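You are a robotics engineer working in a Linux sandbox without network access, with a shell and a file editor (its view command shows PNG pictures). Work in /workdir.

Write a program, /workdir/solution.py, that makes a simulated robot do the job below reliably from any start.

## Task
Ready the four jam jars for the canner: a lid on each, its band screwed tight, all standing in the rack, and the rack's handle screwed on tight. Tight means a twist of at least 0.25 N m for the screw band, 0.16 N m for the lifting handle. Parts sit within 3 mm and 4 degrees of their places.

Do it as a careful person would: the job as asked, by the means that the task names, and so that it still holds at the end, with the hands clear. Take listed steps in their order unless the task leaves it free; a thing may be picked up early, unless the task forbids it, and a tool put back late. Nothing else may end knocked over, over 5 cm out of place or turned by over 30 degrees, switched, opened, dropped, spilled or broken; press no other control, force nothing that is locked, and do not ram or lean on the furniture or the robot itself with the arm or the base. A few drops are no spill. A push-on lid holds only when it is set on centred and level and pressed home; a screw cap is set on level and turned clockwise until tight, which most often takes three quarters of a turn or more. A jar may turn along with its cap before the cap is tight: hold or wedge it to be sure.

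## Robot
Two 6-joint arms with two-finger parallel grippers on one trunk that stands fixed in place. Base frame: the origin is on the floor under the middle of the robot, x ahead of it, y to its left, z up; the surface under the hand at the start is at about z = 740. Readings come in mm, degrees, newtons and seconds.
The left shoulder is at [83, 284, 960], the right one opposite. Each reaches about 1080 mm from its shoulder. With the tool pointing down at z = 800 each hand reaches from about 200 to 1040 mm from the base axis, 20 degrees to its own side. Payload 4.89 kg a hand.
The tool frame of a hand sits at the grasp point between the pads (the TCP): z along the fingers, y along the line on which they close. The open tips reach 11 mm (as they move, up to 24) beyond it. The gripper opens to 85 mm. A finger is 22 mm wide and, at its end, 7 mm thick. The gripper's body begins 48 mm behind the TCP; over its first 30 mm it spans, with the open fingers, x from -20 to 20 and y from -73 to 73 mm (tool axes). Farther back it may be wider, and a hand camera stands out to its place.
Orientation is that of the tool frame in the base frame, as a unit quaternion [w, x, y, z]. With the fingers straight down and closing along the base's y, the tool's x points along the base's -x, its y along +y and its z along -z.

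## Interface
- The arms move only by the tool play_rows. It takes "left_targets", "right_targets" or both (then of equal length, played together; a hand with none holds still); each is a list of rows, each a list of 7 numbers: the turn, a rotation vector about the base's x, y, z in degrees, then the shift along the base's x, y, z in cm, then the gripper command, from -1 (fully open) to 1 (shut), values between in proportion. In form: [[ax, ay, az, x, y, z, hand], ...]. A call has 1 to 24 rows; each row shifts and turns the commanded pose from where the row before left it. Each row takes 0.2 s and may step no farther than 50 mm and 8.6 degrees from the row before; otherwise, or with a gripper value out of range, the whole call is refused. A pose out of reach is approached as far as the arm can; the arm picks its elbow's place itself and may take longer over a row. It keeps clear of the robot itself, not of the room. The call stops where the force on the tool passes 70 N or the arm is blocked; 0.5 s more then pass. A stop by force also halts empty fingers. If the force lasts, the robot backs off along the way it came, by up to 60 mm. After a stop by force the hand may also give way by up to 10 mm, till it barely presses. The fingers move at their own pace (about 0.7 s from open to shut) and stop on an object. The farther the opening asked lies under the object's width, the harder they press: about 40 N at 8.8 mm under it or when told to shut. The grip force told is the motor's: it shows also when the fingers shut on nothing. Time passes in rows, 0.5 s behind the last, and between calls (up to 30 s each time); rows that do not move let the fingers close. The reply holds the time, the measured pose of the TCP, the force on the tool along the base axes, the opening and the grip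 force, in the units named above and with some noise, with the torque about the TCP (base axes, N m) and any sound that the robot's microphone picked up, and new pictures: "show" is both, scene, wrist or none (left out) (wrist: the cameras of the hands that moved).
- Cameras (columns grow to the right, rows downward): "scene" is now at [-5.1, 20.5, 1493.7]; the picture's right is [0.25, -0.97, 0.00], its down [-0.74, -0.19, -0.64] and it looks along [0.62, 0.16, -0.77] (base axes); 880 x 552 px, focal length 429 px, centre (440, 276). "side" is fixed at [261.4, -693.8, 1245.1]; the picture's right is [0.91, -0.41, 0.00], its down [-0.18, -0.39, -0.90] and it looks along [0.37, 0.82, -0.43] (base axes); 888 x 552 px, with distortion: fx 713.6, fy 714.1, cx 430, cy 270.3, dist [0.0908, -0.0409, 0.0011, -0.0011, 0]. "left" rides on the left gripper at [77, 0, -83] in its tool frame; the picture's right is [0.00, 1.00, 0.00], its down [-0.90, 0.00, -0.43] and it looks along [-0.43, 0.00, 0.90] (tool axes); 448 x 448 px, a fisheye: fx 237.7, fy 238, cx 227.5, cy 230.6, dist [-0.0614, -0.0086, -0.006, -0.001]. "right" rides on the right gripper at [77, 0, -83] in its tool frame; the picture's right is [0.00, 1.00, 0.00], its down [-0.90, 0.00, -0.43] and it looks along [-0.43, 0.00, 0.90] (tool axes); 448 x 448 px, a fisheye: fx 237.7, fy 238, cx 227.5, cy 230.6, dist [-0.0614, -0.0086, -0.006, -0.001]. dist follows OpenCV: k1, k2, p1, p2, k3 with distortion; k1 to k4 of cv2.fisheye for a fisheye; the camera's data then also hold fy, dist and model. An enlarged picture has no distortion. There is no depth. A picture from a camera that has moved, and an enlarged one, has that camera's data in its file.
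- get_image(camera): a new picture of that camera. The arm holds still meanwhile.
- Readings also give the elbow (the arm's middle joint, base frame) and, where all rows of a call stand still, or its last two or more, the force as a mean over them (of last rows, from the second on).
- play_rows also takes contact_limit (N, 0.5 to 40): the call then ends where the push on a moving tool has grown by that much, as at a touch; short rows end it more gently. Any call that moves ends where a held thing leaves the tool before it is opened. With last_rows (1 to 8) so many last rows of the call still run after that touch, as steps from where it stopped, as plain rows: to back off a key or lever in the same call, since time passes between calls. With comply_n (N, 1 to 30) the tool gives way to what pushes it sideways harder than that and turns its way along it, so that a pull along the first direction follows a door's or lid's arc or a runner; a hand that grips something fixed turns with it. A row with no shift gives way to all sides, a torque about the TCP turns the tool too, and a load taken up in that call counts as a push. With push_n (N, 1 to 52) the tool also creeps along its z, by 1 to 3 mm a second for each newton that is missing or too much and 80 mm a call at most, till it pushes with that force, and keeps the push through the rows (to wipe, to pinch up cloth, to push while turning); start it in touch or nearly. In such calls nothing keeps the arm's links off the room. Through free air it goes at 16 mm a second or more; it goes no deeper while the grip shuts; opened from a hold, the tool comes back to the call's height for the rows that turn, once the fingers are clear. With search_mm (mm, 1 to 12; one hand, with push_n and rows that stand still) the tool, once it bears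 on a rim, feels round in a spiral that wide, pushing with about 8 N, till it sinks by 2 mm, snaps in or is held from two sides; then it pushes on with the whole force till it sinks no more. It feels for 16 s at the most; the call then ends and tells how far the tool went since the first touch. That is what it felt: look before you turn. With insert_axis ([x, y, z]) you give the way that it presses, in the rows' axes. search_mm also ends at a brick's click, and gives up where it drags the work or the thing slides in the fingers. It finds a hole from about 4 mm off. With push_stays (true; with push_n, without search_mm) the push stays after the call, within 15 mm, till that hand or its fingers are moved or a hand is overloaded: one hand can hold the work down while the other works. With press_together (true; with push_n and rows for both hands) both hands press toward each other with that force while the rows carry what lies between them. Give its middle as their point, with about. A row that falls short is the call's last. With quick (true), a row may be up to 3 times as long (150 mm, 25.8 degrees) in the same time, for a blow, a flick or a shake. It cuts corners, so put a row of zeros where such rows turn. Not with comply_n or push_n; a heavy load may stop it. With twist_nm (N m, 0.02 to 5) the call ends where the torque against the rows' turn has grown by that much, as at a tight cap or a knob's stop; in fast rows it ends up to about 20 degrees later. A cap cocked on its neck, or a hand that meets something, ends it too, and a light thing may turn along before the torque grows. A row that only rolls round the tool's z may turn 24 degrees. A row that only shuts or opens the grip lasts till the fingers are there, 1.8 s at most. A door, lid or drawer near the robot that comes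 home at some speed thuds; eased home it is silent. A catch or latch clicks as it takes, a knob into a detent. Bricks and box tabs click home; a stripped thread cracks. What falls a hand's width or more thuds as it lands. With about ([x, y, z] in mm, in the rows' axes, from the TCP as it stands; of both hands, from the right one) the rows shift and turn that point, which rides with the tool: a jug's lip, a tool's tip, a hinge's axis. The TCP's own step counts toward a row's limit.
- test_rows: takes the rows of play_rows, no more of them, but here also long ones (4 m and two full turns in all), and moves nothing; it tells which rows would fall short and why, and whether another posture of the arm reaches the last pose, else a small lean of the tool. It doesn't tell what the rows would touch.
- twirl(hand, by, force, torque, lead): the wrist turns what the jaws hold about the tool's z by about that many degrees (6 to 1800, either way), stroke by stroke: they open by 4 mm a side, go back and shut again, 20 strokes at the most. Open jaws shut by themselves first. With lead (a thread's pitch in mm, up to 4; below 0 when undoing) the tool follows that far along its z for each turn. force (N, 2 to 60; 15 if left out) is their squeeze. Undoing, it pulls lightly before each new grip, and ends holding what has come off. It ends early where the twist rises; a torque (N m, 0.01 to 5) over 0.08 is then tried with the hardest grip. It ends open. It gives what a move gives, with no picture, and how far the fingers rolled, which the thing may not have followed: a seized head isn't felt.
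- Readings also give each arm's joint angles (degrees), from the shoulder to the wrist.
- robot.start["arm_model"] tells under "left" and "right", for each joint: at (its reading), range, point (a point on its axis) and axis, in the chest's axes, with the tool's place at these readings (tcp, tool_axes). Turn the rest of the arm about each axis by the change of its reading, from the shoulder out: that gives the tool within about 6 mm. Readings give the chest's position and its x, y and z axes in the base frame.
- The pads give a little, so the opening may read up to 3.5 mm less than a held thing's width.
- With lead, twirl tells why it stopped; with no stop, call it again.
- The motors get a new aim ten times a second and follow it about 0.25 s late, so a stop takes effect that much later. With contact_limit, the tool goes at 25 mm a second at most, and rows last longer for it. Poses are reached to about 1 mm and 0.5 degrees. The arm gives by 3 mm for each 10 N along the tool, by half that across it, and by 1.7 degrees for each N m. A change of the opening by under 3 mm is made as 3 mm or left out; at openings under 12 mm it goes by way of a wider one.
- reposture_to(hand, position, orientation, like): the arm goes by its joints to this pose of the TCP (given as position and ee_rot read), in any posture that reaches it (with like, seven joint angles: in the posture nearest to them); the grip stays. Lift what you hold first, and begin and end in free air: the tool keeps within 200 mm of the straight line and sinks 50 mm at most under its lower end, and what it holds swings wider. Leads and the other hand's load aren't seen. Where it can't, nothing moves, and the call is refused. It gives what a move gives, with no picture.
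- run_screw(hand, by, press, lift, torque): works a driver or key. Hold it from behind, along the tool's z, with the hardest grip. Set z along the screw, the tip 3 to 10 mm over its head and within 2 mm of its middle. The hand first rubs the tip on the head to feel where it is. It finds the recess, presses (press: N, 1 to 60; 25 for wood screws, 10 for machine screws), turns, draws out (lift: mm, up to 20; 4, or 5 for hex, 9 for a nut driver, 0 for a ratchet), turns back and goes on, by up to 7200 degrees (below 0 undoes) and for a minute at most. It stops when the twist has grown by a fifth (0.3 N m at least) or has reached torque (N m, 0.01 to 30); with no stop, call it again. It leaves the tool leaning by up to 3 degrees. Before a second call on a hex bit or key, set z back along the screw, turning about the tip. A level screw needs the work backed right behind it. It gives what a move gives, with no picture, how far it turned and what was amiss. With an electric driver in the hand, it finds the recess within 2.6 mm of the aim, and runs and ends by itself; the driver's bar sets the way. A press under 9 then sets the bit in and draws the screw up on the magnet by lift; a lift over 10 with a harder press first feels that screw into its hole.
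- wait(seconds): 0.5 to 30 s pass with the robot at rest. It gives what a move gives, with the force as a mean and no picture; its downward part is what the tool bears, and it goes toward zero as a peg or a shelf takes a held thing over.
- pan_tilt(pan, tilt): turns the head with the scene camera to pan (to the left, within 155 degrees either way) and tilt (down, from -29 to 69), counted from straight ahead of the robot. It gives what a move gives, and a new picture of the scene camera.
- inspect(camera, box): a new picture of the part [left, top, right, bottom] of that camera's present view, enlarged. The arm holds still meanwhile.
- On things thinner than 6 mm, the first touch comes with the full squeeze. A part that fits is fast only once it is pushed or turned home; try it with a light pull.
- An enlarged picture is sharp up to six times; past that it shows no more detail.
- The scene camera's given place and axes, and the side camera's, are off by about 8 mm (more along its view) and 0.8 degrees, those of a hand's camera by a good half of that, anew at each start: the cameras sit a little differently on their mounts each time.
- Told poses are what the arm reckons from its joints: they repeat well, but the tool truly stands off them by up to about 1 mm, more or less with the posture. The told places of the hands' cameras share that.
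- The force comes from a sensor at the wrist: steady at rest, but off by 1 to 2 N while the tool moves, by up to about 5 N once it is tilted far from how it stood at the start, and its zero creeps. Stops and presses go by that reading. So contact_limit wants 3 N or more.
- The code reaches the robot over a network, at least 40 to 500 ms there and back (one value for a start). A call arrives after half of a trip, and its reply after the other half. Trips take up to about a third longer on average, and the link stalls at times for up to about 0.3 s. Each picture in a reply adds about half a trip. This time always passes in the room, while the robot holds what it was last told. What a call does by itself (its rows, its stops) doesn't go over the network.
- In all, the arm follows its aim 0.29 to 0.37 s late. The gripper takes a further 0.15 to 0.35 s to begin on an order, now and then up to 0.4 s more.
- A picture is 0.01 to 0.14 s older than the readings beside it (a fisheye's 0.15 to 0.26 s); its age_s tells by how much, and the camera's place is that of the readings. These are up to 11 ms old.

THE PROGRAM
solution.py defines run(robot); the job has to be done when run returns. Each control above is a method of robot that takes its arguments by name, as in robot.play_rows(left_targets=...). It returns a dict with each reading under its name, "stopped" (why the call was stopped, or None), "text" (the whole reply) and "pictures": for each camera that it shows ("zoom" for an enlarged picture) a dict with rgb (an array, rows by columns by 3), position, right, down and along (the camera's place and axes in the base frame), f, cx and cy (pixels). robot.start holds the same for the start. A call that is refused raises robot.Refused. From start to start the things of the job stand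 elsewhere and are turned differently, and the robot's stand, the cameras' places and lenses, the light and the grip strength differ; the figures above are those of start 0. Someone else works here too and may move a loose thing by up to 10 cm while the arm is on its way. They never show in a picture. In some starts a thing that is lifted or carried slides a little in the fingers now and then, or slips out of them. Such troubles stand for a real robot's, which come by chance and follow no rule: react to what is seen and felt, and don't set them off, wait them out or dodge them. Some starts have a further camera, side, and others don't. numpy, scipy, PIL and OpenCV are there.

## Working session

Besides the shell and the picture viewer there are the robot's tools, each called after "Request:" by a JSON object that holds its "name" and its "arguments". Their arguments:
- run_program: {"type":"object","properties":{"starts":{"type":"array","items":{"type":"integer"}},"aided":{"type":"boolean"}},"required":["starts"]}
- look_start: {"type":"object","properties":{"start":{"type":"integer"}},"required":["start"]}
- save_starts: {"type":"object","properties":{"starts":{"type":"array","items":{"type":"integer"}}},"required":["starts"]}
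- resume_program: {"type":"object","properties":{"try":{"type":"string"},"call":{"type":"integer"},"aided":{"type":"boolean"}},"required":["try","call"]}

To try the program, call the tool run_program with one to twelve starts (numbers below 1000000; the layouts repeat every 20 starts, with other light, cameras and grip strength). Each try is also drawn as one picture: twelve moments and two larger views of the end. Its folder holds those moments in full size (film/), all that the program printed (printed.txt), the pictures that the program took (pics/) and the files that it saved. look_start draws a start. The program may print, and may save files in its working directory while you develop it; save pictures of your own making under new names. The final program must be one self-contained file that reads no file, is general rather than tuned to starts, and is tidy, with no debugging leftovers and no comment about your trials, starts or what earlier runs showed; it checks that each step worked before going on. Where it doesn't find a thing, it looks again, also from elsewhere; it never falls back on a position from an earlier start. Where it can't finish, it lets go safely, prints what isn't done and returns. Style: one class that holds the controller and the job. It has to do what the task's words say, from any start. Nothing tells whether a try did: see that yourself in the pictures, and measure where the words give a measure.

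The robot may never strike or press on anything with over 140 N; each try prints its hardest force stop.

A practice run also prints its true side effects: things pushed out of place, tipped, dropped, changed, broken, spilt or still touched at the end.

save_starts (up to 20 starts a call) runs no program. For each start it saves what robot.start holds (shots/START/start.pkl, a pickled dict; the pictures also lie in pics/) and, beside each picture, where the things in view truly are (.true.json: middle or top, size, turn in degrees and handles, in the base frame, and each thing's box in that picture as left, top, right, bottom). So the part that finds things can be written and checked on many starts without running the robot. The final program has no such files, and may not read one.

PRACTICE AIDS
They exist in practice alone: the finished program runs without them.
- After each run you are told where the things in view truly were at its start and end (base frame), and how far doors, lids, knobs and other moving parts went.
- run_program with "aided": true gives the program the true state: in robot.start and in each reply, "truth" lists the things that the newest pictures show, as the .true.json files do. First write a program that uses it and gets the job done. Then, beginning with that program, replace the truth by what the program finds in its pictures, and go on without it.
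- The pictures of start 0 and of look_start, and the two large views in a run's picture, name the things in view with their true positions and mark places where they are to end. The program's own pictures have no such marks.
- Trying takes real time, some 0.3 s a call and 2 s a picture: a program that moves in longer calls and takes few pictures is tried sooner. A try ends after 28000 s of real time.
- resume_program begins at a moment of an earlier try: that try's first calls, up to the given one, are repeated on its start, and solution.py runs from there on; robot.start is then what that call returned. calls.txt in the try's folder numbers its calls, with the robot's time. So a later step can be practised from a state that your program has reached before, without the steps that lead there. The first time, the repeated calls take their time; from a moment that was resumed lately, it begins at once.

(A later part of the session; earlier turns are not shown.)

Request:
{"name": "run_program", "arguments": {"starts": [200,201,202,203,205,206,207,210,211,212,217,218], "aided": true}}

```text
start 200: the program ran to its end; ended at 2385 s after 1057 calls; force stops 0; side effects: none; picture: runs/018_start200/film.png
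truly, at the start (base frame, mm): canning rack middle [683.0, 73.0, 756.0], turned 179.0 degrees; jam jar middle [479.0, 579.0, 790.0], turned -28.0 degrees; jar lid middle [532.0, -135.0, 766.0], turned -90.0 degrees; jam jar middle [749.0, 424.0, 790.0], turned 97.0 degrees; jar lid middle [532.0, -225.0, 766.0], turned -90.0 degrees; jam jar middle [491.0, 266.0, 790.0], turned -162.0 degrees; jar lid middle [622.0, -135.0, 766.0], turned -90.0 degrees; jam jar middle [724.0, 549.0, 790.0], turned 29.0 degrees; jar lid middle [622.0, -225.0, 766.0], turned -90.0 degrees; screw band middle [554.0, 418.0, 758.0], turned 82.0 degrees; screw band middle [684.0, 221.0, 756.0], turned 45.0 degrees; screw band middle [455.0, -173.0, 757.0], turned -5.0 degrees; screw band middle [706.0, -185.0, 758.0], turned 53.0 degrees; lifting handle middle [686.0, -305.0, 810.0], turned -122.0 degrees; lid board middle [622.0, -225.0, 750.0], turned -90.0 degrees; jar board middle [617.0, 407.0, 744.0], turned -91.0 degrees
truly, at the end (base frame, mm): canning rack middle [684.0, 72.0, 756.0], turned 179.0 degrees; jam jar middle [730.0, 117.0, 789.0], turned -70.0 degrees; jar lid middle [731.0, 26.0, 830.0], turned -143.0 degrees; jam jar middle [640.0, 119.0, 789.0], turned 66.0 degrees; jar lid middle [638.0, 28.0, 830.0], turned -81.0 degrees; jam jar middle [638.0, 27.0, 789.0], turned 136.0 degrees; jar lid middle [731.0, 117.0, 830.0], turned -31.0 degrees; jam jar middle [730.0, 26.0, 789.0], turned -17.0 degrees; jar lid middle [640.0, 118.0, 830.0], turned -47.0 degrees; screw band middle [638.0, 27.0, 828.0], turned 176.0 degrees; screw band middle [730.0, 117.0, 828.0], turned -137.0 degrees; screw band middle [730.0, 26.0, 828.0], turned 168.0 degrees; screw band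 middle [640.0, 119.0, 828.0], turned -75.0 degrees; lifting handle middle [684.0, 72.0, 822.0], turned -137.0 degrees; jar board middle [617.0, 407.0, 744.0], turned -91.0 degrees; yellow napkin middle [425.0, -686.0, 757.0], its own corners [[358.0, -604.0, 741.0], [319.0, -721.0, 741.0], [437.0, -771.0, 741.0], [548.0, -657.0, 744.0]], 36% lying open
Trouble: the closed slipped out of the right hand
Trouble: the lid slipped out of the right hand
Trouble: the handle is not where it was
Trouble: the handle is not where it was
Trouble: the handle is not where it was
Trouble: the handle is not where it was
Trouble: the handle is not where it was
Trouble: the handle is not where it was
Trouble: the handle is not where it was
Trouble: the handle is not where it was
Trouble: the handle is not where it was
Trouble: the handle is not where it was
Not done: the handle is not screwed on
real 3600 s, cpu 279, clock 2385

start 201: the program ran to its end; ended at 2386 s after 1208 calls; force stops 0; side effects: none; picture: runs/018_start201/film.png
truly, at the start (base frame, mm): canning rack middle [550.0, 107.0, 756.0], turned 87.0 degrees; jam jar middle [622.0, 441.0, 790.0], turned -130.0 degrees; jar lid middle [444.0, -165.0, 766.0], turned -83.0 degrees; jam jar middle [439.0, 435.0, 786.0], turned 131.0 degrees; jar lid middle [455.0, -254.0, 766.0], turned -83.0 degrees; jam jar middle [630.0, 542.0, 790.0], turned 174.0 degrees; jar lid middle [533.0, -154.0, 766.0], turned -83.0 degrees; jam jar middle [718.0, 292.0, 790.0], turned 95.0 degrees; jar lid middle [544.0, -243.0, 766.0], turned -83.0 degrees; screw band middle [619.0, 253.0, 758.0], turned -145.0 degrees; screw band middle [707.0, 530.0, 758.0], turned -81.0 degrees; screw band middle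 [656.0, -170.0, 758.0], turned -36.0 degrees; screw band middle [593.0, -376.0, 758.0], turned 132.0 degrees; lifting handle middle [493.0, -40.0, 801.0], turned -179.0 degrees; jar board middle [622.0, 405.0, 744.0], turned -90.0 degrees; lid board middle [544.0, -243.0, 750.0], turned -83.0 degrees
truly, at the end (base frame, mm): canning rack middle [549.0, 105.0, 756.0], turned 87.0 degrees; jam jar middle [506.0, 153.0, 789.0], turned 169.0 degrees; jar lid middle [591.0, 57.0, 830.0], turned -67.0 degrees; jam jar middle [501.0, 62.0, 789.0], turned 80.0 degrees; jar lid middle [506.0, 152.0, 830.0], turned -40.0 degrees; jam jar middle [596.0, 149.0, 789.0], turned 129.0 degrees; jar lid middle [500.0, 62.0, 830.0], turned -37.0 degrees; jam jar middle [592.0, 57.0, 789.0], turned 36.0 degrees; jar lid middle [595.0, 148.0, 830.0], turned -40.0 degrees; screw band middle [506.0, 153.0, 828.0], turned -20.0 degrees; screw band middle [501.0, 62.0, 828.0], turned 45.0 degrees; screw band middle [592.0, 57.0, 828.0], turned 149.0 degrees; screw band middle [596.0, 149.0, 828.0], turned 2.0 degrees; lifting handle middle [549.0, 105.0, 822.0], turned 69.0 degrees; lid board middle [544.0, -243.0, 750.0], turned -83.0 degrees; jar board middle [622.0, 405.0, 744.0], turned -90.0 degrees
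Trouble: stopped in row 2 (right hand): it sank and bears again, or is held from two sides; the commanded pose is now the measured one
Trouble: the handle does not go onto the stud
Trouble: the handle is not where it was
Trouble: the handle is not where it was
Trouble: the handle is not where it was
Trouble: the handle is not where it was
Trouble: the handle is not where it was
Trouble: the handle is not where it was
Trouble: the handle is not where it was
Trouble: the handle is not where it was
Trouble: the handle is not where it was
Trouble: the handle is not where it was
Not done: the handle is not screwed on
real 3530 s, cpu 383, clock 2386

start 202: the program did not end by itself; ended at 97 s after 57 calls; force stops 0; side effects: none; picture: runs/018_start202/film.png
truly, at the start (base frame, mm): canning rack middle [598.0, 112.0, 756.0], turned -15.0 degrees; jam jar middle [529.0, 429.0, 790.0], turned -115.0 degrees; jar lid middle [514.0, -141.0, 766.0], turned -78.0 degrees; jam jar middle [693.0, 558.0, 790.0], turned -108.0 degrees; jar lid middle [532.0, -229.0, 766.0], turned -78.0 degrees; jam jar middle [768.0, 554.0, 790.0], turned 179.0 degrees; jar lid middle [602.0, -122.0, 766.0], turned -78.0 degrees; jam jar middle [473.0, 576.0, 788.0], turned -69.0 degrees; jar lid middle [620.0, -210.0, 766.0], turned -78.0 degrees; screw band middle [614.0, 353.0, 758.0], turned 54.0 degrees; screw band middle [698.0, 283.0, 758.0], turned -77.0 degrees; screw band middle [670.0, -113.0, 758.0], turned 105.0 degrees; screw band middle [785.0, -164.0, 756.0], turned 111.0 degrees; lifting handle middle [668.0, -44.0, 810.0], turned -177.0 degrees; lid board middle [620.0, -210.0, 750.0], turned -78.0 degrees; jar board middle [662.0, 448.0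, 744.0], turned -93.0 degrees
truly, at the end (base frame, mm): canning rack middle [598.0, 112.0, 756.0], turned -15.0 degrees; jam jar middle [529.0, 429.0, 790.0], turned -115.0 degrees; jar lid middle [514.0, -141.0, 766.0], turned -78.0 degrees; jam jar middle [693.0, 558.0, 790.0], turned -108.0 degrees; jar lid middle [532.0, -229.0, 766.0], turned -78.0 degrees; jam jar middle [768.0, 554.0, 790.0], turned 179.0 degrees; jar lid middle [602.0, -122.0, 766.0], turned -78.0 degrees; jam jar middle [473.0, 576.0, 788.0], turned -69.0 degrees; jar lid middle [620.0, -210.0, 766.0], turned -78.0 degrees; screw band middle [614.0, 353.0, 758.0], turned 54.0 degrees; screw band middle [698.0, 283.0, 758.0], turned -77.0 degrees; screw band middle [670.0, -113.0, 758.0], turned 105.0 degrees; screw band middle [785.0, -164.0, 756.0], turned 111.0 degrees; lifting handle middle [668.0, -44.0, 810.0], turned -177.0 degrees; lid board middle [620.0, -210.0, 750.0], turned -78.0 degrees; yellow napkin middle [475.0, -636.0, 757.0], its own corners [[408.0, -554.0, 741.0], [369.0, -671.0, 741.0], [487.0, -721.0, 741.0], [598.0, -607.0, 744.0]], 36% lying open

start 203: the program ran to its end; ended at 1292 s after 599 calls; force stops 0; side effects: none; picture: runs/018_start203/film.png
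truly, at the start (base frame, mm): canning rack middle [569.0, 178.0, 756.0], turned 90.0 degrees; jam jar middle [570.0, 326.0, 790.0], turned -100.0 degrees; jar lid middle [616.0, -41.0, 766.0], turned -87.0 degrees; jam jar middle [825.0, 411.0, 790.0], turned 163.0 degrees; jar lid middle [621.0, -131.0, 766.0], turned -87.0 degrees; jam jar middle [655.0, 335.0, 790.0], turned 124.0 degrees; jar lid middle [706.0, -35.0, 766.0], turned -87.0 degrees; jam jar middle [788.0, 577.0, 790.0], turned 74.0 degrees; jar lid middle [711.0, -125.0, 766.0], turned -87.0 degrees; screw band middle [686.0, 678.0, 756.0], turned 162.0 degrees; screw band middle [572.0, 482.0, 758.0], turned -8.0 degrees; screw band middle [584.0, -234.0, 758.0], turned -171.0 degrees; screw band middle [799.0, -26.0, 758.0], turned 122.0 degrees; lifting handle middle [819.0, -138.0, 810.0], turned 63.0 degrees; lid board middle [711.0, -125.0, 750.0], turned -87.0 degrees; jar board middle [693.0, 497.0, 744.0], turned -86.0 degrees
truly, at the end (base frame, mm): canning rack middle [568.0, 178.0, 756.0], turned 90.0 degrees; jam jar middle [523.0, 223.0, 789.0], turned -114.0 degrees; jar lid middle [614.0, 132.0, 830.0], turned -102.0 degrees; jam jar middle [523.0, 132.0, 789.0], turned 114.0 degrees; jar lid middle [523.0, 224.0, 830.0], turned -42.0 degrees; jam jar middle [614.0, 133.0, 789.0], turned 80.0 degrees; jar lid middle [613.0, 224.0, 830.0], turned -71.0 degrees; jam jar middle [613.0, 224.0, 789.0], turned 17.0 degrees; jar lid middle [523.0, 132.0, 830.0], turned -56.0 degrees; screw band middle [613.0, 224.0, 828.0], turned -104.0 degrees; screw band middle [523.0, 223.0, 828.0], turned 134.0 degrees; screw band middle [614.0, 133.0, 828.0], turned 30.0 degrees; screw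 band middle [523.0, 132.0, 828.0], turned -81.0 degrees; lifting handle middle [568.0, 178.0, 822.0], turned -92.0 degrees; yellow napkin middle [525.0, -586.0, 757.0], its own corners [[458.0, -504.0, 741.0], [419.0, -621.0, 741.0], [537.0, -671.0, 741.0], [648.0, -557.0, 744.0]], 36% lying open; jar board middle [693.0, 497.0, 744.0], turned -86.0 degrees
The jars are ready for the canner.
real 2060 s, cpu 126, clock 1292

start 205: the program ran to its end; ended at 1666 s after 718 calls; force stops 0; side effects: none; picture: runs/018_start205/film.png
truly, at the start (base frame, mm): canning rack middle [561.0, 129.0, 756.0], turned 85.0 degrees; jam jar middle [491.0, 552.0, 768.0], turned 88.0 degrees; jar lid middle [632.0, -85.0, 766.0], turned -90.0 degrees; jam jar middle [838.0, 454.0, 790.0], turned -23.0 degrees; jar lid middle [632.0, -175.0, 766.0], turned -90.0 degrees; jam jar middle [838.0, 556.0, 790.0], turned -114.0 degrees; jar lid middle [722.0, -85.0, 766.0], turned -90.0 degrees; jam jar middle [787.0, 215.0, 768.0], turned -178.0 degrees; jar lid middle [722.0, -175.0, 766.0], turned -90.0 degrees; screw band middle [704.0, 528.0, 758.0], turned 0.0 degrees; screw band middle [633.0, 399.0, 758.0], turned 151.0 degrees; screw band middle [574.0, -254.0, 758.0], turned -101.0 degrees; screw band middle [842.0, -130.0, 758.0], turned -97.0 degrees; lifting handle middle [668.0, -419.0, 754.0], turned 176.0 degrees; lid board middle [722.0, -175.0, 750.0], turned -90.0 degrees; jar board middle [722.0, 455.0, 744.0], turned -90.0 degrees
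truly, at the end (base frame, mm): canning rack middle [560.0, 127.0, 756.0], turned 85.0 degrees; jam jar middle [601.0, 77.0, 789.0], turned -82.0 degrees; jar lid middle [609.0, 167.0, 830.0], turned -74.0 degrees; jam jar middle [609.0, 168.0, 789.0], turned -70.0 degrees; jar lid middle [518.0, 175.0, 830.0], turned -60.0 degrees; jam jar middle [510.0, 85.0, 789.0], turned -175.0 degrees; jar lid middle [511.0, 85.0, 830.0], turned -76.0 degrees; jam jar middle [518.0, 176.0, 789.0], turned 141.0 degrees; jar lid middle [601.0, 77.0, 830.0], turned -61.0 degrees; screw band middle [518.0, 176.0, 828.0], turned 110.0 degrees; screw band middle [609.0, 168.0, 828.0], turned -86.0 degrees; screw band middle [510.0, 85.0, 828.0], turned 99.0 degrees; screw band middle [601.0, 77.0, 828.0], turned 102.0 degrees; lifting handle middle [560.0, 127.0, 822.0], turned 23.0 degrees; yellow napkin middle [525.0, -636.0, 757.0], its own corners [[458.0, -554.0, 741.0], [419.0, -671.0, 741.0], [537.0, -721.0, 741.0], [648.0, -607.0, 744.0]], 36% lying open; jar board middle [722.0, 455.0, 744.0], turned -90.0 degrees
Trouble: stopped in row 2 (right hand): it sank and bears again, or is held from two sides; the commanded pose is now the measured one
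Trouble: stopped in row 2 (right hand): it sank and bears again, or is held from two sides; the commanded pose is now the measured one
The jars are ready for the canner.
real 2501 s, cpu 159, clock 1666

start 206: the program did not end by itself; ended at 1062 s after 611 calls; force stops 0; side effects: none; picture: runs/018_start206/film.png
truly, at the start (base frame, mm): canning rack middle [812.0, 249.0, 756.0], turned 17.0 degrees; jam jar middle [761.0, 410.0, 790.0], turned -170.0 degrees; jar lid middle [782.0, 15.0, 766.0], turned -90.0 degrees; jam jar middle [826.0, 613.0, 790.0], turned 63.0 degrees; jar lid middle [782.0, -75.0, 766.0], turned -90.0 degrees; jam jar middle [796.0, 501.0, 790.0], turned -107.0 degrees; jar lid middle [872.0, 15.0, 766.0], turned -90.0 degrees; jam jar middle [909.0, 571.0, 790.0], turned -107.0 degrees; jar lid middle [872.0, -75.0, 766.0], turned -90.0 degrees; screw band middle [743.0, 716.0, 758.0], turned 86.0 degrees; screw band middle [990.0, 639.0, 758.0], turned -90.0 degrees; screw band middle [982.0, -120.0, 758.0], turned -16.0 degrees; screw band middle [703.0, -7.0, 756.0], turned 62.0 degrees; lifting handle middle [925.0, -221.0, 810.0], turned 56.0 degrees; lid board middle [872.0, -75.0, 750.0], turned -90.0 degrees
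truly, at the end (base frame, mm): canning rack middle [812.0, 249.0, 756.0], turned 17.0 degrees; jam jar middle [756.0, 279.0, 789.0], turned 175.0 degrees; jar lid middle [756.0, 279.0, 830.0], turned -76.0 degrees; jam jar middle [520.0, -2.0, 781.0], turned 3.0 degrees; jar lid middle [868.0, 219.0, 830.0], turned -44.0 degrees; jam jar middle [869.0, 219.0, 789.0], turned -121.0 degrees; jar lid middle [842.0, 305.0, 830.0], turned -43.0 degrees; jam jar middle [842.0, 305.0, 789.0], turned -121.0 degrees; jar lid middle [520.0, -2.0, 822.0], turned -76.0 degrees; screw band middle [869.0, 219.0, 828.0], turned -121.0 degrees; screw band middle [842.0, 306.0, 828.0], turned 68.0 degrees; screw band middle [982.0, -120.0, 758.0], turned -16.0 degrees; screw band middle [756.0, 279.0, 828.0], turned -99.0 degrees; lifting handle middle [925.0, -221.0, 810.0], turned 56.0 degrees; yellow napkin middle [675.0, -536.0, 757.0], its own corners [[608.0, -454.0, 741.0], [569.0, -571.0, 741.0], [687.0, -621.0, 741.0], [798.0, -507.0, 744.0]], 36% lying open; pink napkin middle [904.0, -571.0, 758.0], its own corners [[943.0, -455.0, 759.0], [919.0, -514.0, 741.0], [937.0, -690.0, 778.0], [866.0, -568.0, 741.0]], 28% lying open
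Trouble: the upturned band cannot be reached

start 207: the program ran to its end; ended at 1705 s after 746 calls; force stops 0; side effects: none; picture: runs/018_start207/film.png
truly, at the start (base frame, mm): canning rack middle [737.0, 125.0, 756.0], turned -94.0 degrees; jam jar middle [590.0, 359.0, 786.0], turned 77.0 degrees; jar lid middle [669.0, -91.0, 766.0], turned -88.0 degrees; jam jar middle [792.0, 234.0, 784.0], turned -9.0 degrees; jar lid middle [671.0, -181.0, 766.0], turned -88.0 degrees; jam jar middle [878.0, 308.0, 790.0], turned 89.0 degrees; jar lid middle [759.0, -88.0, 766.0], turned -88.0 degrees; jam jar middle [802.0, 391.0, 790.0], turned -80.0 degrees; jar lid middle [761.0, -178.0, 766.0], turned -88.0 degrees; screw band middle [682.0, 486.0, 758.0], turned 33.0 degrees; screw band middle [768.0, 573.0, 758.0], turned -179.0 degrees; screw band middle [880.0, -82.0, 758.0], turned -72.0 degrees; screw band middle [647.0, -347.0, 758.0], turned -128.0 degrees; lifting handle middle [703.0, 44.0, 782.0], turned 53.0 degrees; lid board middle [761.0, -178.0, 750.0], turned -88.0 degrees; jar board middle [772.0, 455.0, 744.0], turned -90.0 degrees
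truly, at the end (base frame, mm): canning rack middle [736.0, 125.0, 756.0], turned -94.0 degrees; jam jar middle [779.0, 77.0, 789.0], turned 30.0 degrees; jar lid middle [688.0, 84.0, 830.0], turned -73.0 degrees; jam jar middle [688.0, 84.0, 789.0], turned -28.0 degrees; jar lid middle [785.0, 168.0, 830.0], turned -59.0 degrees; jam jar middle [785.0, 168.0, 789.0], turned 58.0 degrees; jar lid middle [695.0, 175.0, 830.0], turned -59.0 degrees; jam jar middle [694.0, 175.0, 789.0], turned -112.0 degrees; jar lid middle [779.0, 77.0, 830.0], turned -75.0 degrees; screw band middle [779.0, 77.0, 828.0], turned 143.0 degrees; screw band middle [694.0, 175.0, 828.0], turned -55.0 degrees; screw band middle [785.0, 168.0, 828.0], turned 130.0 degrees; screw band middle [688.0, 84.0, 828.0], turned 72.0 degrees; lifting handle middle [736.0, 125.0, 822.0], turned 69.0 degrees; yellow napkin middle [575.0, -636.0, 757.0], its own corners [[508.0, -554.0, 741.0], [469.0, -671.0, 741.0], [587.0, -721.0, 741.0], [698.0, -607.0, 744.0]], 36% lying open
Trouble: the jar slipped out of the left hand
Trouble: the right hand has no free way
Trouble: stopped in row 2 (right hand): it sank and bears again, or is held from two sides; the commanded pose is now the measured one
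The jars are ready for the canner.
real 2948 s, cpu 188, clock 1705

start 210: the program ran to its end; ended at 1213 s after 442 calls; force stops 0; side effects: jj jar0 is still touched; picture: runs/018_start210/film.png
truly, at the start (base frame, mm): canning rack middle [441.0, 125.0, 756.0], turned -43.0 degrees; jam jar middle [572.0, 315.0, 790.0], turned -70.0 degrees; jar lid middle [532.0, -135.0, 766.0], turned -90.0 degrees; jam jar middle [726.0, 558.0, 790.0], turned 93.0 degrees; jar lid middle [532.0, -225.0, 766.0], turned -90.0 degrees; jam jar middle [676.0, 387.0, 790.0], turned 52.0 degrees; jar lid middle [622.0, -135.0, 766.0], turned -90.0 degrees; jam jar middle [730.0, 203.0, 768.0], turned 177.0 degrees; jar lid middle [622.0, -225.0, 766.0], turned -90.0 degrees; screw band middle [648.0, 569.0, 758.0], turned -107.0 degrees; screw band middle [453.0, 554.0, 757.0], turned -1.0 degrees; screw band middle [514.0, -396.0, 758.0], turned -175.0 degrees; screw band middle [450.0, -241.0, 756.0], turned -145.0 degrees; lifting handle middle [593.0, -60.0, 810.0], turned 144.0 degrees; jar board middle [619.0, 442.0, 744.0], turned -90.0 degrees; lid board middle [622.0, -225.0, 750.0], turned -90.0 degrees
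truly, at the end (base frame, mm): canning rack middle [451.0, 149.0, 756.0], turned -39.0 degrees; jam jar middle [192.0, -76.0, 781.0], turned -113.0 degrees; jar lid middle [531.0, -135.0, 766.0], turned -90.0 degrees; jam jar middle [726.0, 558.0, 790.0], turned 93.0 degrees; jar lid middle [181.0, -76.0, 821.0], turned -59.0 degrees; jam jar middle [676.0, 387.0, 790.0], turned 52.0 degrees; jar lid middle [622.0, -135.0, 766.0], turned -90.0 degrees; jam jar middle [730.0, 203.0, 768.0], turned 177.0 degrees; jar lid middle [622.0, -225.0, 766.0], turned -90.0 degrees; screw band middle [648.0, 569.0, 758.0], turned -107.0 degrees; screw band middle [453.0, 554.0, 757.0], turned -1.0 degrees; screw band middle [181.0, -76.0, 825.0], turned -129.0 degrees; screw band middle [450.0, -241.0, 756.0], turned -145.0 degrees; lifting handle middle [566.0, -126.0, 763.0], turned 159.0 degrees; jar board middle [619.0, 442.0, 744.0], turned -90.0 degrees; yellow napkin middle [425.0, -686.0, 757.0], its own corners [[358.0, -604.0, 741.0], [319.0, -721.0, 741.0], [437.0, -771.0, 741.0], [548.0, -657.0, 744.0]], 36% lying open
Trouble: the right hand has no free way
Trouble: the right hand met something on its way in
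Trouble: the left hand fell short
Trouble: the right hand met something on its way in
Trouble: the left hand fell short
Trouble: no banded can be reached
Trouble: no banded can be reached
Trouble: no banded can be reached
Trouble: no banded can be reached
Trouble: no banded can be reached
Trouble: no banded can be reached
Trouble: no banded can be reached
Not done: a jar has no lid; a jar has no lid; a jar has no lid; a band is not tight; only 0 of the jars stand closed in the rack; the handle is not screwed on
real 1991 s, cpu 281, clock 1213

start 211: the program ran to its end; ended at 2927 s after 1680 calls; force stops 0; side effects: none; picture: runs/018_start211/film.png
truly, at the start (base frame, mm): canning rack middle [570.0, 98.0, 756.0], turned 91.0 degrees; jam jar middle [540.0, 416.0, 790.0], turned 146.0 degrees; jar lid middle [514.0, -140.0, 766.0], turned -93.0 degrees; jam jar middle [746.0, 235.0, 790.0], turned -111.0 degrees; jar lid middle [510.0, -230.0, 766.0], turned -93.0 degrees; jam jar middle [655.0, 418.0, 790.0], turned -120.0 degrees; jar lid middle [604.0, -144.0, 766.0], turned -93.0 degrees; jam jar middle [393.0, 239.0, 768.0], turned 87.0 degrees; jar lid middle [600.0, -234.0, 766.0], turned -93.0 degrees; screw band middle [465.0, 579.0, 755.0], turned 83.0 degrees; screw band middle [676.0, 587.0, 756.0], turned 135.0 degrees; screw band middle [461.0, -404.0, 757.0], turned -23.0 degrees; screw band middle [556.0, -303.0, 758.0], turned 13.0 degrees; lifting handle middle [686.0, -356.0, 810.0], turned 50.0 degrees; jar board middle [622.0, 405.0, 744.0], turned -90.0 degrees; lid board middle [600.0, -234.0, 750.0], turned -93.0 degrees
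truly, at the end (base frame, mm): canning rack middle [570.0, 98.0, 756.0], turned 91.0 degrees; jam jar middle [617.0, 52.0, 789.0], turned 70.0 degrees; jar lid middle [526.0, 52.0, 830.0], turned -50.0 degrees; jam jar middle [525.0, 52.0, 789.0], turned -142.0 degrees; jar lid middle [524.0, 142.0, 830.0], turned -63.0 degrees; jam jar middle [524.0, 143.0, 789.0], turned 178.0 degrees; jar lid middle [617.0, 51.0, 830.0], turned -80.0 degrees; jam jar middle [300.0, 63.0, 781.0], turned -81.0 degrees; jar lid middle [299.0, 64.0, 827.0], turned -51.0 degrees; screw band middle [617.0, 52.0, 828.0], turned 151.0 degrees; screw band middle [261.0, -74.0, 749.0], turned -177.0 degrees; screw band middle [524.0, 143.0, 828.0], turned -136.0 degrees; screw band middle [525.0, 52.0, 828.0], turned -121.0 degrees; lifting handle middle [686.0, -356.0, 810.0], turned 50.0 degrees; jar board middle [622.0, 405.0, 744.0], turned -90.0 degrees; lid board middle [600.0, -234.0, 750.0], turned -93.0 degrees
Trouble: the band is not where it was
Trouble: the left hand met something on its way in
Not done: a jar has no lid; only 3 of the jars stand closed in the rack; the handle is not screwed on
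real 4760 s, cpu 276, clock 2927

start 212: the program did not end by itself; ended at 84 s after 57 calls; force stops 0; side effects: none; picture: runs/018_start212/film.png
truly, at the start (base frame, mm): canning rack middle [624.0, 82.0, 756.0], turned -88.0 degrees; jam jar middle [587.0, 639.0, 768.0], turned 177.0 degrees; jar lid middle [504.0, -182.0, 766.0], turned -85.0 degrees; jam jar middle [555.0, 426.0, 790.0], turned -143.0 degrees; jar lid middle [511.0, -272.0, 766.0], turned -85.0 degrees; jam jar middle [548.0, 239.0, 790.0], turned -145.0 degrees; jar lid middle [593.0, -175.0, 766.0], turned -85.0 degrees; jam jar middle [440.0, 547.0, 786.0], turned -27.0 degrees; jar lid middle [601.0, -264.0, 766.0], turned -85.0 degrees; screw band middle [728.0, 368.0, 758.0], turned -125.0 degrees; screw band middle [698.0, 564.0, 758.0], turned -139.0 degrees; screw band middle [559.0, -91.0, 758.0], turned -152.0 degrees; screw band middle [753.0, -309.0, 758.0], turned 68.0 degrees; lifting handle middle [515.0, -366.0, 810.0], turned -131.0 degrees; jar board middle [622.0, 405.0, 744.0], turned -90.0 degrees; lid board middle [601.0, -264.0, 750.0], turned -85.0 degrees
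truly, at the end (base frame, mm): canning rack middle [624.0, 82.0, 756.0], turned -88.0 degrees; jam jar middle [587.0, 639.0, 768.0], turned 177.0 degrees; jar lid middle [504.0, -182.0, 766.0], turned -85.0 degrees; jam jar middle [555.0, 426.0, 790.0], turned -143.0 degrees; jar lid middle [511.0, -272.0, 766.0], turned -85.0 degrees; jam jar middle [548.0, 239.0, 790.0], turned -145.0 degrees; jar lid middle [593.0, -175.0, 766.0], turned -85.0 degrees; jam jar middle [440.0, 547.0, 786.0], turned -27.0 degrees; jar lid middle [601.0, -264.0, 766.0], turned -85.0 degrees; screw band middle [728.0, 368.0, 758.0], turned -125.0 degrees; screw band middle [698.0, 564.0, 758.0], turned -139.0 degrees; screw band middle [559.0, -91.0, 758.0], turned -152.0 degrees; screw band middle [753.0, -309.0, 758.0], turned 68.0 degrees; lifting handle middle [515.0, -366.0, 810.0], turned -131.0 degrees; lid board middle [601.0, -264.0, 750.0], turned -85.0 degrees; yellow napkin middle [425.0, -686.0, 757.0], its own corners [[358.0, -604.0, 741.0], [319.0, -721.0, 741.0], [437.0, -771.0, 741.0], [548.0, -657.0, 744.0]], 36% lying open

start 217: the program ran to its end; ended at 2271 s after 1016 calls; force stops 0; side effects: none; picture: runs/018_start217/film.png
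truly, at the start (base frame, mm): canning rack middle [654.0, 76.0, 756.0], turned -162.0 degrees; jam jar middle [590.0, 403.0, 790.0], turned -100.0 degrees; jar lid middle [467.0, -147.0, 766.0], turned -89.0 degrees; jam jar middle [753.0, 445.0, 790.0], turned 48.0 degrees; jar lid middle [469.0, -237.0, 766.0], turned -89.0 degrees; jam jar middle [497.0, 570.0, 790.0], turned -148.0 degrees; jar lid middle [557.0, -146.0, 766.0], turned -89.0 degrees; jam jar middle [594.0, 177.0, 781.0], turned 89.0 degrees; jar lid middle [559.0, -236.0, 766.0], turned -89.0 degrees; screw band middle [451.0, 403.0, 756.0], turned -180.0 degrees; screw band middle [625.0, 551.0, 758.0], turned 102.0 degrees; screw band middle [545.0, -379.0, 758.0], turned -76.0 degrees; screw band middle [650.0, -145.0, 758.0], turned 104.0 degrees; lifting handle middle [631.0, -378.0, 810.0], turned -141.0 degrees; jar board middle [622.0, 405.0, 744.0], turned -90.0 degrees; lid board middle [559.0, -236.0, 750.0], turned -89.0 degrees
truly, at the end (base frame, mm): canning rack middle [654.0, 76.0, 756.0], turned -162.0 degrees; jam jar middle [711.0, 46.0, 789.0], turned -176.0 degrees; jar lid middle [711.0, 46.0, 830.0], turned -75.0 degrees; jam jar middle [683.0, 133.0, 789.0], turned -9.0 degrees; jar lid middle [625.0, 18.0, 830.0], turned -74.0 degrees; jam jar middle [625.0, 18.0, 789.0], turned 137.0 degrees; jar lid middle [684.0, 133.0, 830.0], turned -16.0 degrees; jam jar middle [597.0, 105.0, 789.0], turned 45.0 degrees; jar lid middle [597.0, 105.0, 830.0], turned -14.0 degrees; screw band middle [711.0, 46.0, 828.0], turned -86.0 degrees; screw band middle [597.0, 105.0, 828.0], turned -118.0 degrees; screw band middle [625.0, 18.0, 828.0], turned 139.0 degrees; screw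 band middle [683.0, 133.0, 828.0], turned 33.0 degrees; lifting handle middle [654.0, 76.0, 822.0], turned -116.0 degrees; jar board middle [622.0, 405.0, 744.0], turned -90.0 degrees; lid board middle [559.0, -236.0, 750.0], turned -89.0 degrees
Trouble: the closed slipped out of the right hand
Trouble: the left hand met something on its way in
Trouble: the handle does not go onto the stud
Trouble: the handle is not where it was
Trouble: the handle is not where it was
Trouble: the handle is not where it was
Trouble: the handle is not where it was
Trouble: the handle is not where it was
Trouble: the handle is not where it was
Trouble: the handle is not where it was
Trouble: the handle is not where it was
Trouble: the handle is not where it was
Not done: the handle is not screwed on
real 3612 s, cpu 267, clock 2271

start 218: the program ran to its end; ended at 1136 s after 624 calls; force stops 0; side effects: none; picture: runs/018_start218/film.png
truly, at the start (base frame, mm): canning rack middle [693.0, 152.0, 756.0], turned -92.0 degrees; jam jar middle [835.0, 301.0, 786.0], turned 177.0 degrees; jar lid middle [541.0, -126.0, 766.0], turned -85.0 degrees; jam jar middle [674.0, 519.0, 790.0], turned 81.0 degrees; jar lid middle [548.0, -216.0, 766.0], turned -85.0 degrees; jam jar middle [674.0, 375.0, 790.0], turned -169.0 degrees; jar lid middle [631.0, -119.0, 766.0], turned -85.0 degrees; jam jar middle [842.0, 572.0, 790.0], turned -164.0 degrees; jar lid middle [638.0, -209.0, 766.0], turned -85.0 degrees; screw band middle [559.0, 451.0, 758.0], turned -167.0 degrees; screw band middle [813.0, 450.0, 758.0], turned 173.0 degrees; screw band middle [704.0, -46.0, 758.0], turned 32.0 degrees; screw band middle [626.0, -334.0, 758.0], turned 11.0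 degrees; lifting handle middle [550.0, 6.0, 801.0], turned 10.0 degrees; lid board middle [638.0, -209.0, 750.0], turned -85.0 degrees; jar board middle [717.0, 493.0, 744.0], turned -89.0 degrees
truly, at the end (base frame, mm): canning rack middle [694.0, 153.0, 756.0], turned -92.0 degrees; jam jar middle [741.0, 196.0, 789.0], turned 177.0 degrees; jar lid middle [741.0, 197.0, 830.0], turned -27.0 degrees; jam jar middle [650.0, 201.0, 789.0], turned 22.0 degrees; jar lid middle [650.0, 201.0, 830.0], turned -55.0 degrees; jam jar middle [647.0, 108.0, 789.0], turned 141.0 degrees; jar lid middle [648.0, 109.0, 830.0], turned -72.0 degrees; jam jar middle [738.0, 106.0, 789.0], turned 135.0 degrees; jar lid middle [738.0, 106.0, 830.0], turned -55.0 degrees; screw band middle [650.0, 201.0, 828.0], turned -56.0 degrees; screw band middle [741.0, 196.0, 828.0], turned -16.0 degrees; screw band middle [647.0, 108.0, 828.0], turned -142.0 degrees; screw band middle [738.0, 106.0, 828.0], turned -134.0 degrees; lifting handle middle [694.0, 153.0, 822.0], turned 150.0 degrees; yellow napkin middle [525.0, -636.0, 757.0], its own corners [[458.0, -554.0, 741.0], [419.0, -671.0, 741.0], [537.0, -721.0, 741.0], [648.0, -607.0, 744.0]], 36% lying open; lid board middle [638.0, -209.0, 750.0], turned -85.0 degrees
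Trouble: the left hand closed to 0.0 mm, not 56
The jars are ready for the canner.
real 2006 s, cpu 147, clock 1136
```

```bash
cd /workdir
free -m; nproc; cat /sys/fs/cgroup/memory.max /sys/fs/cgroup/memory.events 2>/dev/null; dmesg 2>/dev/null | tail -5; for s in 202 212 206; do ls runs/018_start$s; tail -3 runs/018_start$s/log.txt | cut -c1-200; cat runs/018_start$s/printed.txt | tail -3; done
```

```text
               total        used        free      shared  buff/cache   available
Mem:            3984         326        3646          13         238        3658
Swap:              0           0           0
2
calls.txt
film
film.png
log.txt
pics
printed.txt
solution.py
  58 #41 calib right [0.02, 0.23, 0.09, 3.55, 0.04, -4.4]
calls.txt
film
film.png
log.txt
pics
printed.txt
solution.py
  59 #41 calib right [0.1, 0.21, 0.05, 1.21, 1.44, 2.12]
  84 #57 calib left [0.03, 0.31, -0.0, -0.88, 4.03, -5.36]
calls.txt
film
film.png
log.txt
pics
printed.txt
solution.py
 960 #559 TURN_OVER 
 960 #559 RAISED [('step', 1559), ('put_on', 1456), ('bring', 1371), ('set_aside', 1357), ('turn_over', 1337)] ['lid[519.8  -2.8 821.9] t0 s1.43']
Trouble: the upturned band cannot be reached
Trouble: the upturned band cannot be reached
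```

```bash
cd /workdir && wc -l dev/p*.py dev/hook.py && cat dev/build.sh
```

```text
   89 dev/p0.py
   29 dev/p1.py
   92 dev/p2.py
  299 dev/p3.py
  188 dev/p4.py
  237 dev/p5.py
  679 dev/p6.py
   76 dev/hook.py
 1689 total
#!/bin/bash
cd /workdir/dev; (for i in 0 1 2 3 4 5 6; do cat p$i.py; [ $i -lt 6 ] && echo; done; [ "$1" = dev ] && cat hook.py) | python3 -c "
import sys,re
s=sys.stdin.read(); s=re.sub(r'\n{4,}','\n\n\n',s); s=re.sub(r'\n+(# -{20,})',r'\n\n\n\1',s); sys.stdout.write(s.rstrip()+'\n')" > ../solution.py; python3 -m py_compile ../solution.py && wc -l ../solution.py
```

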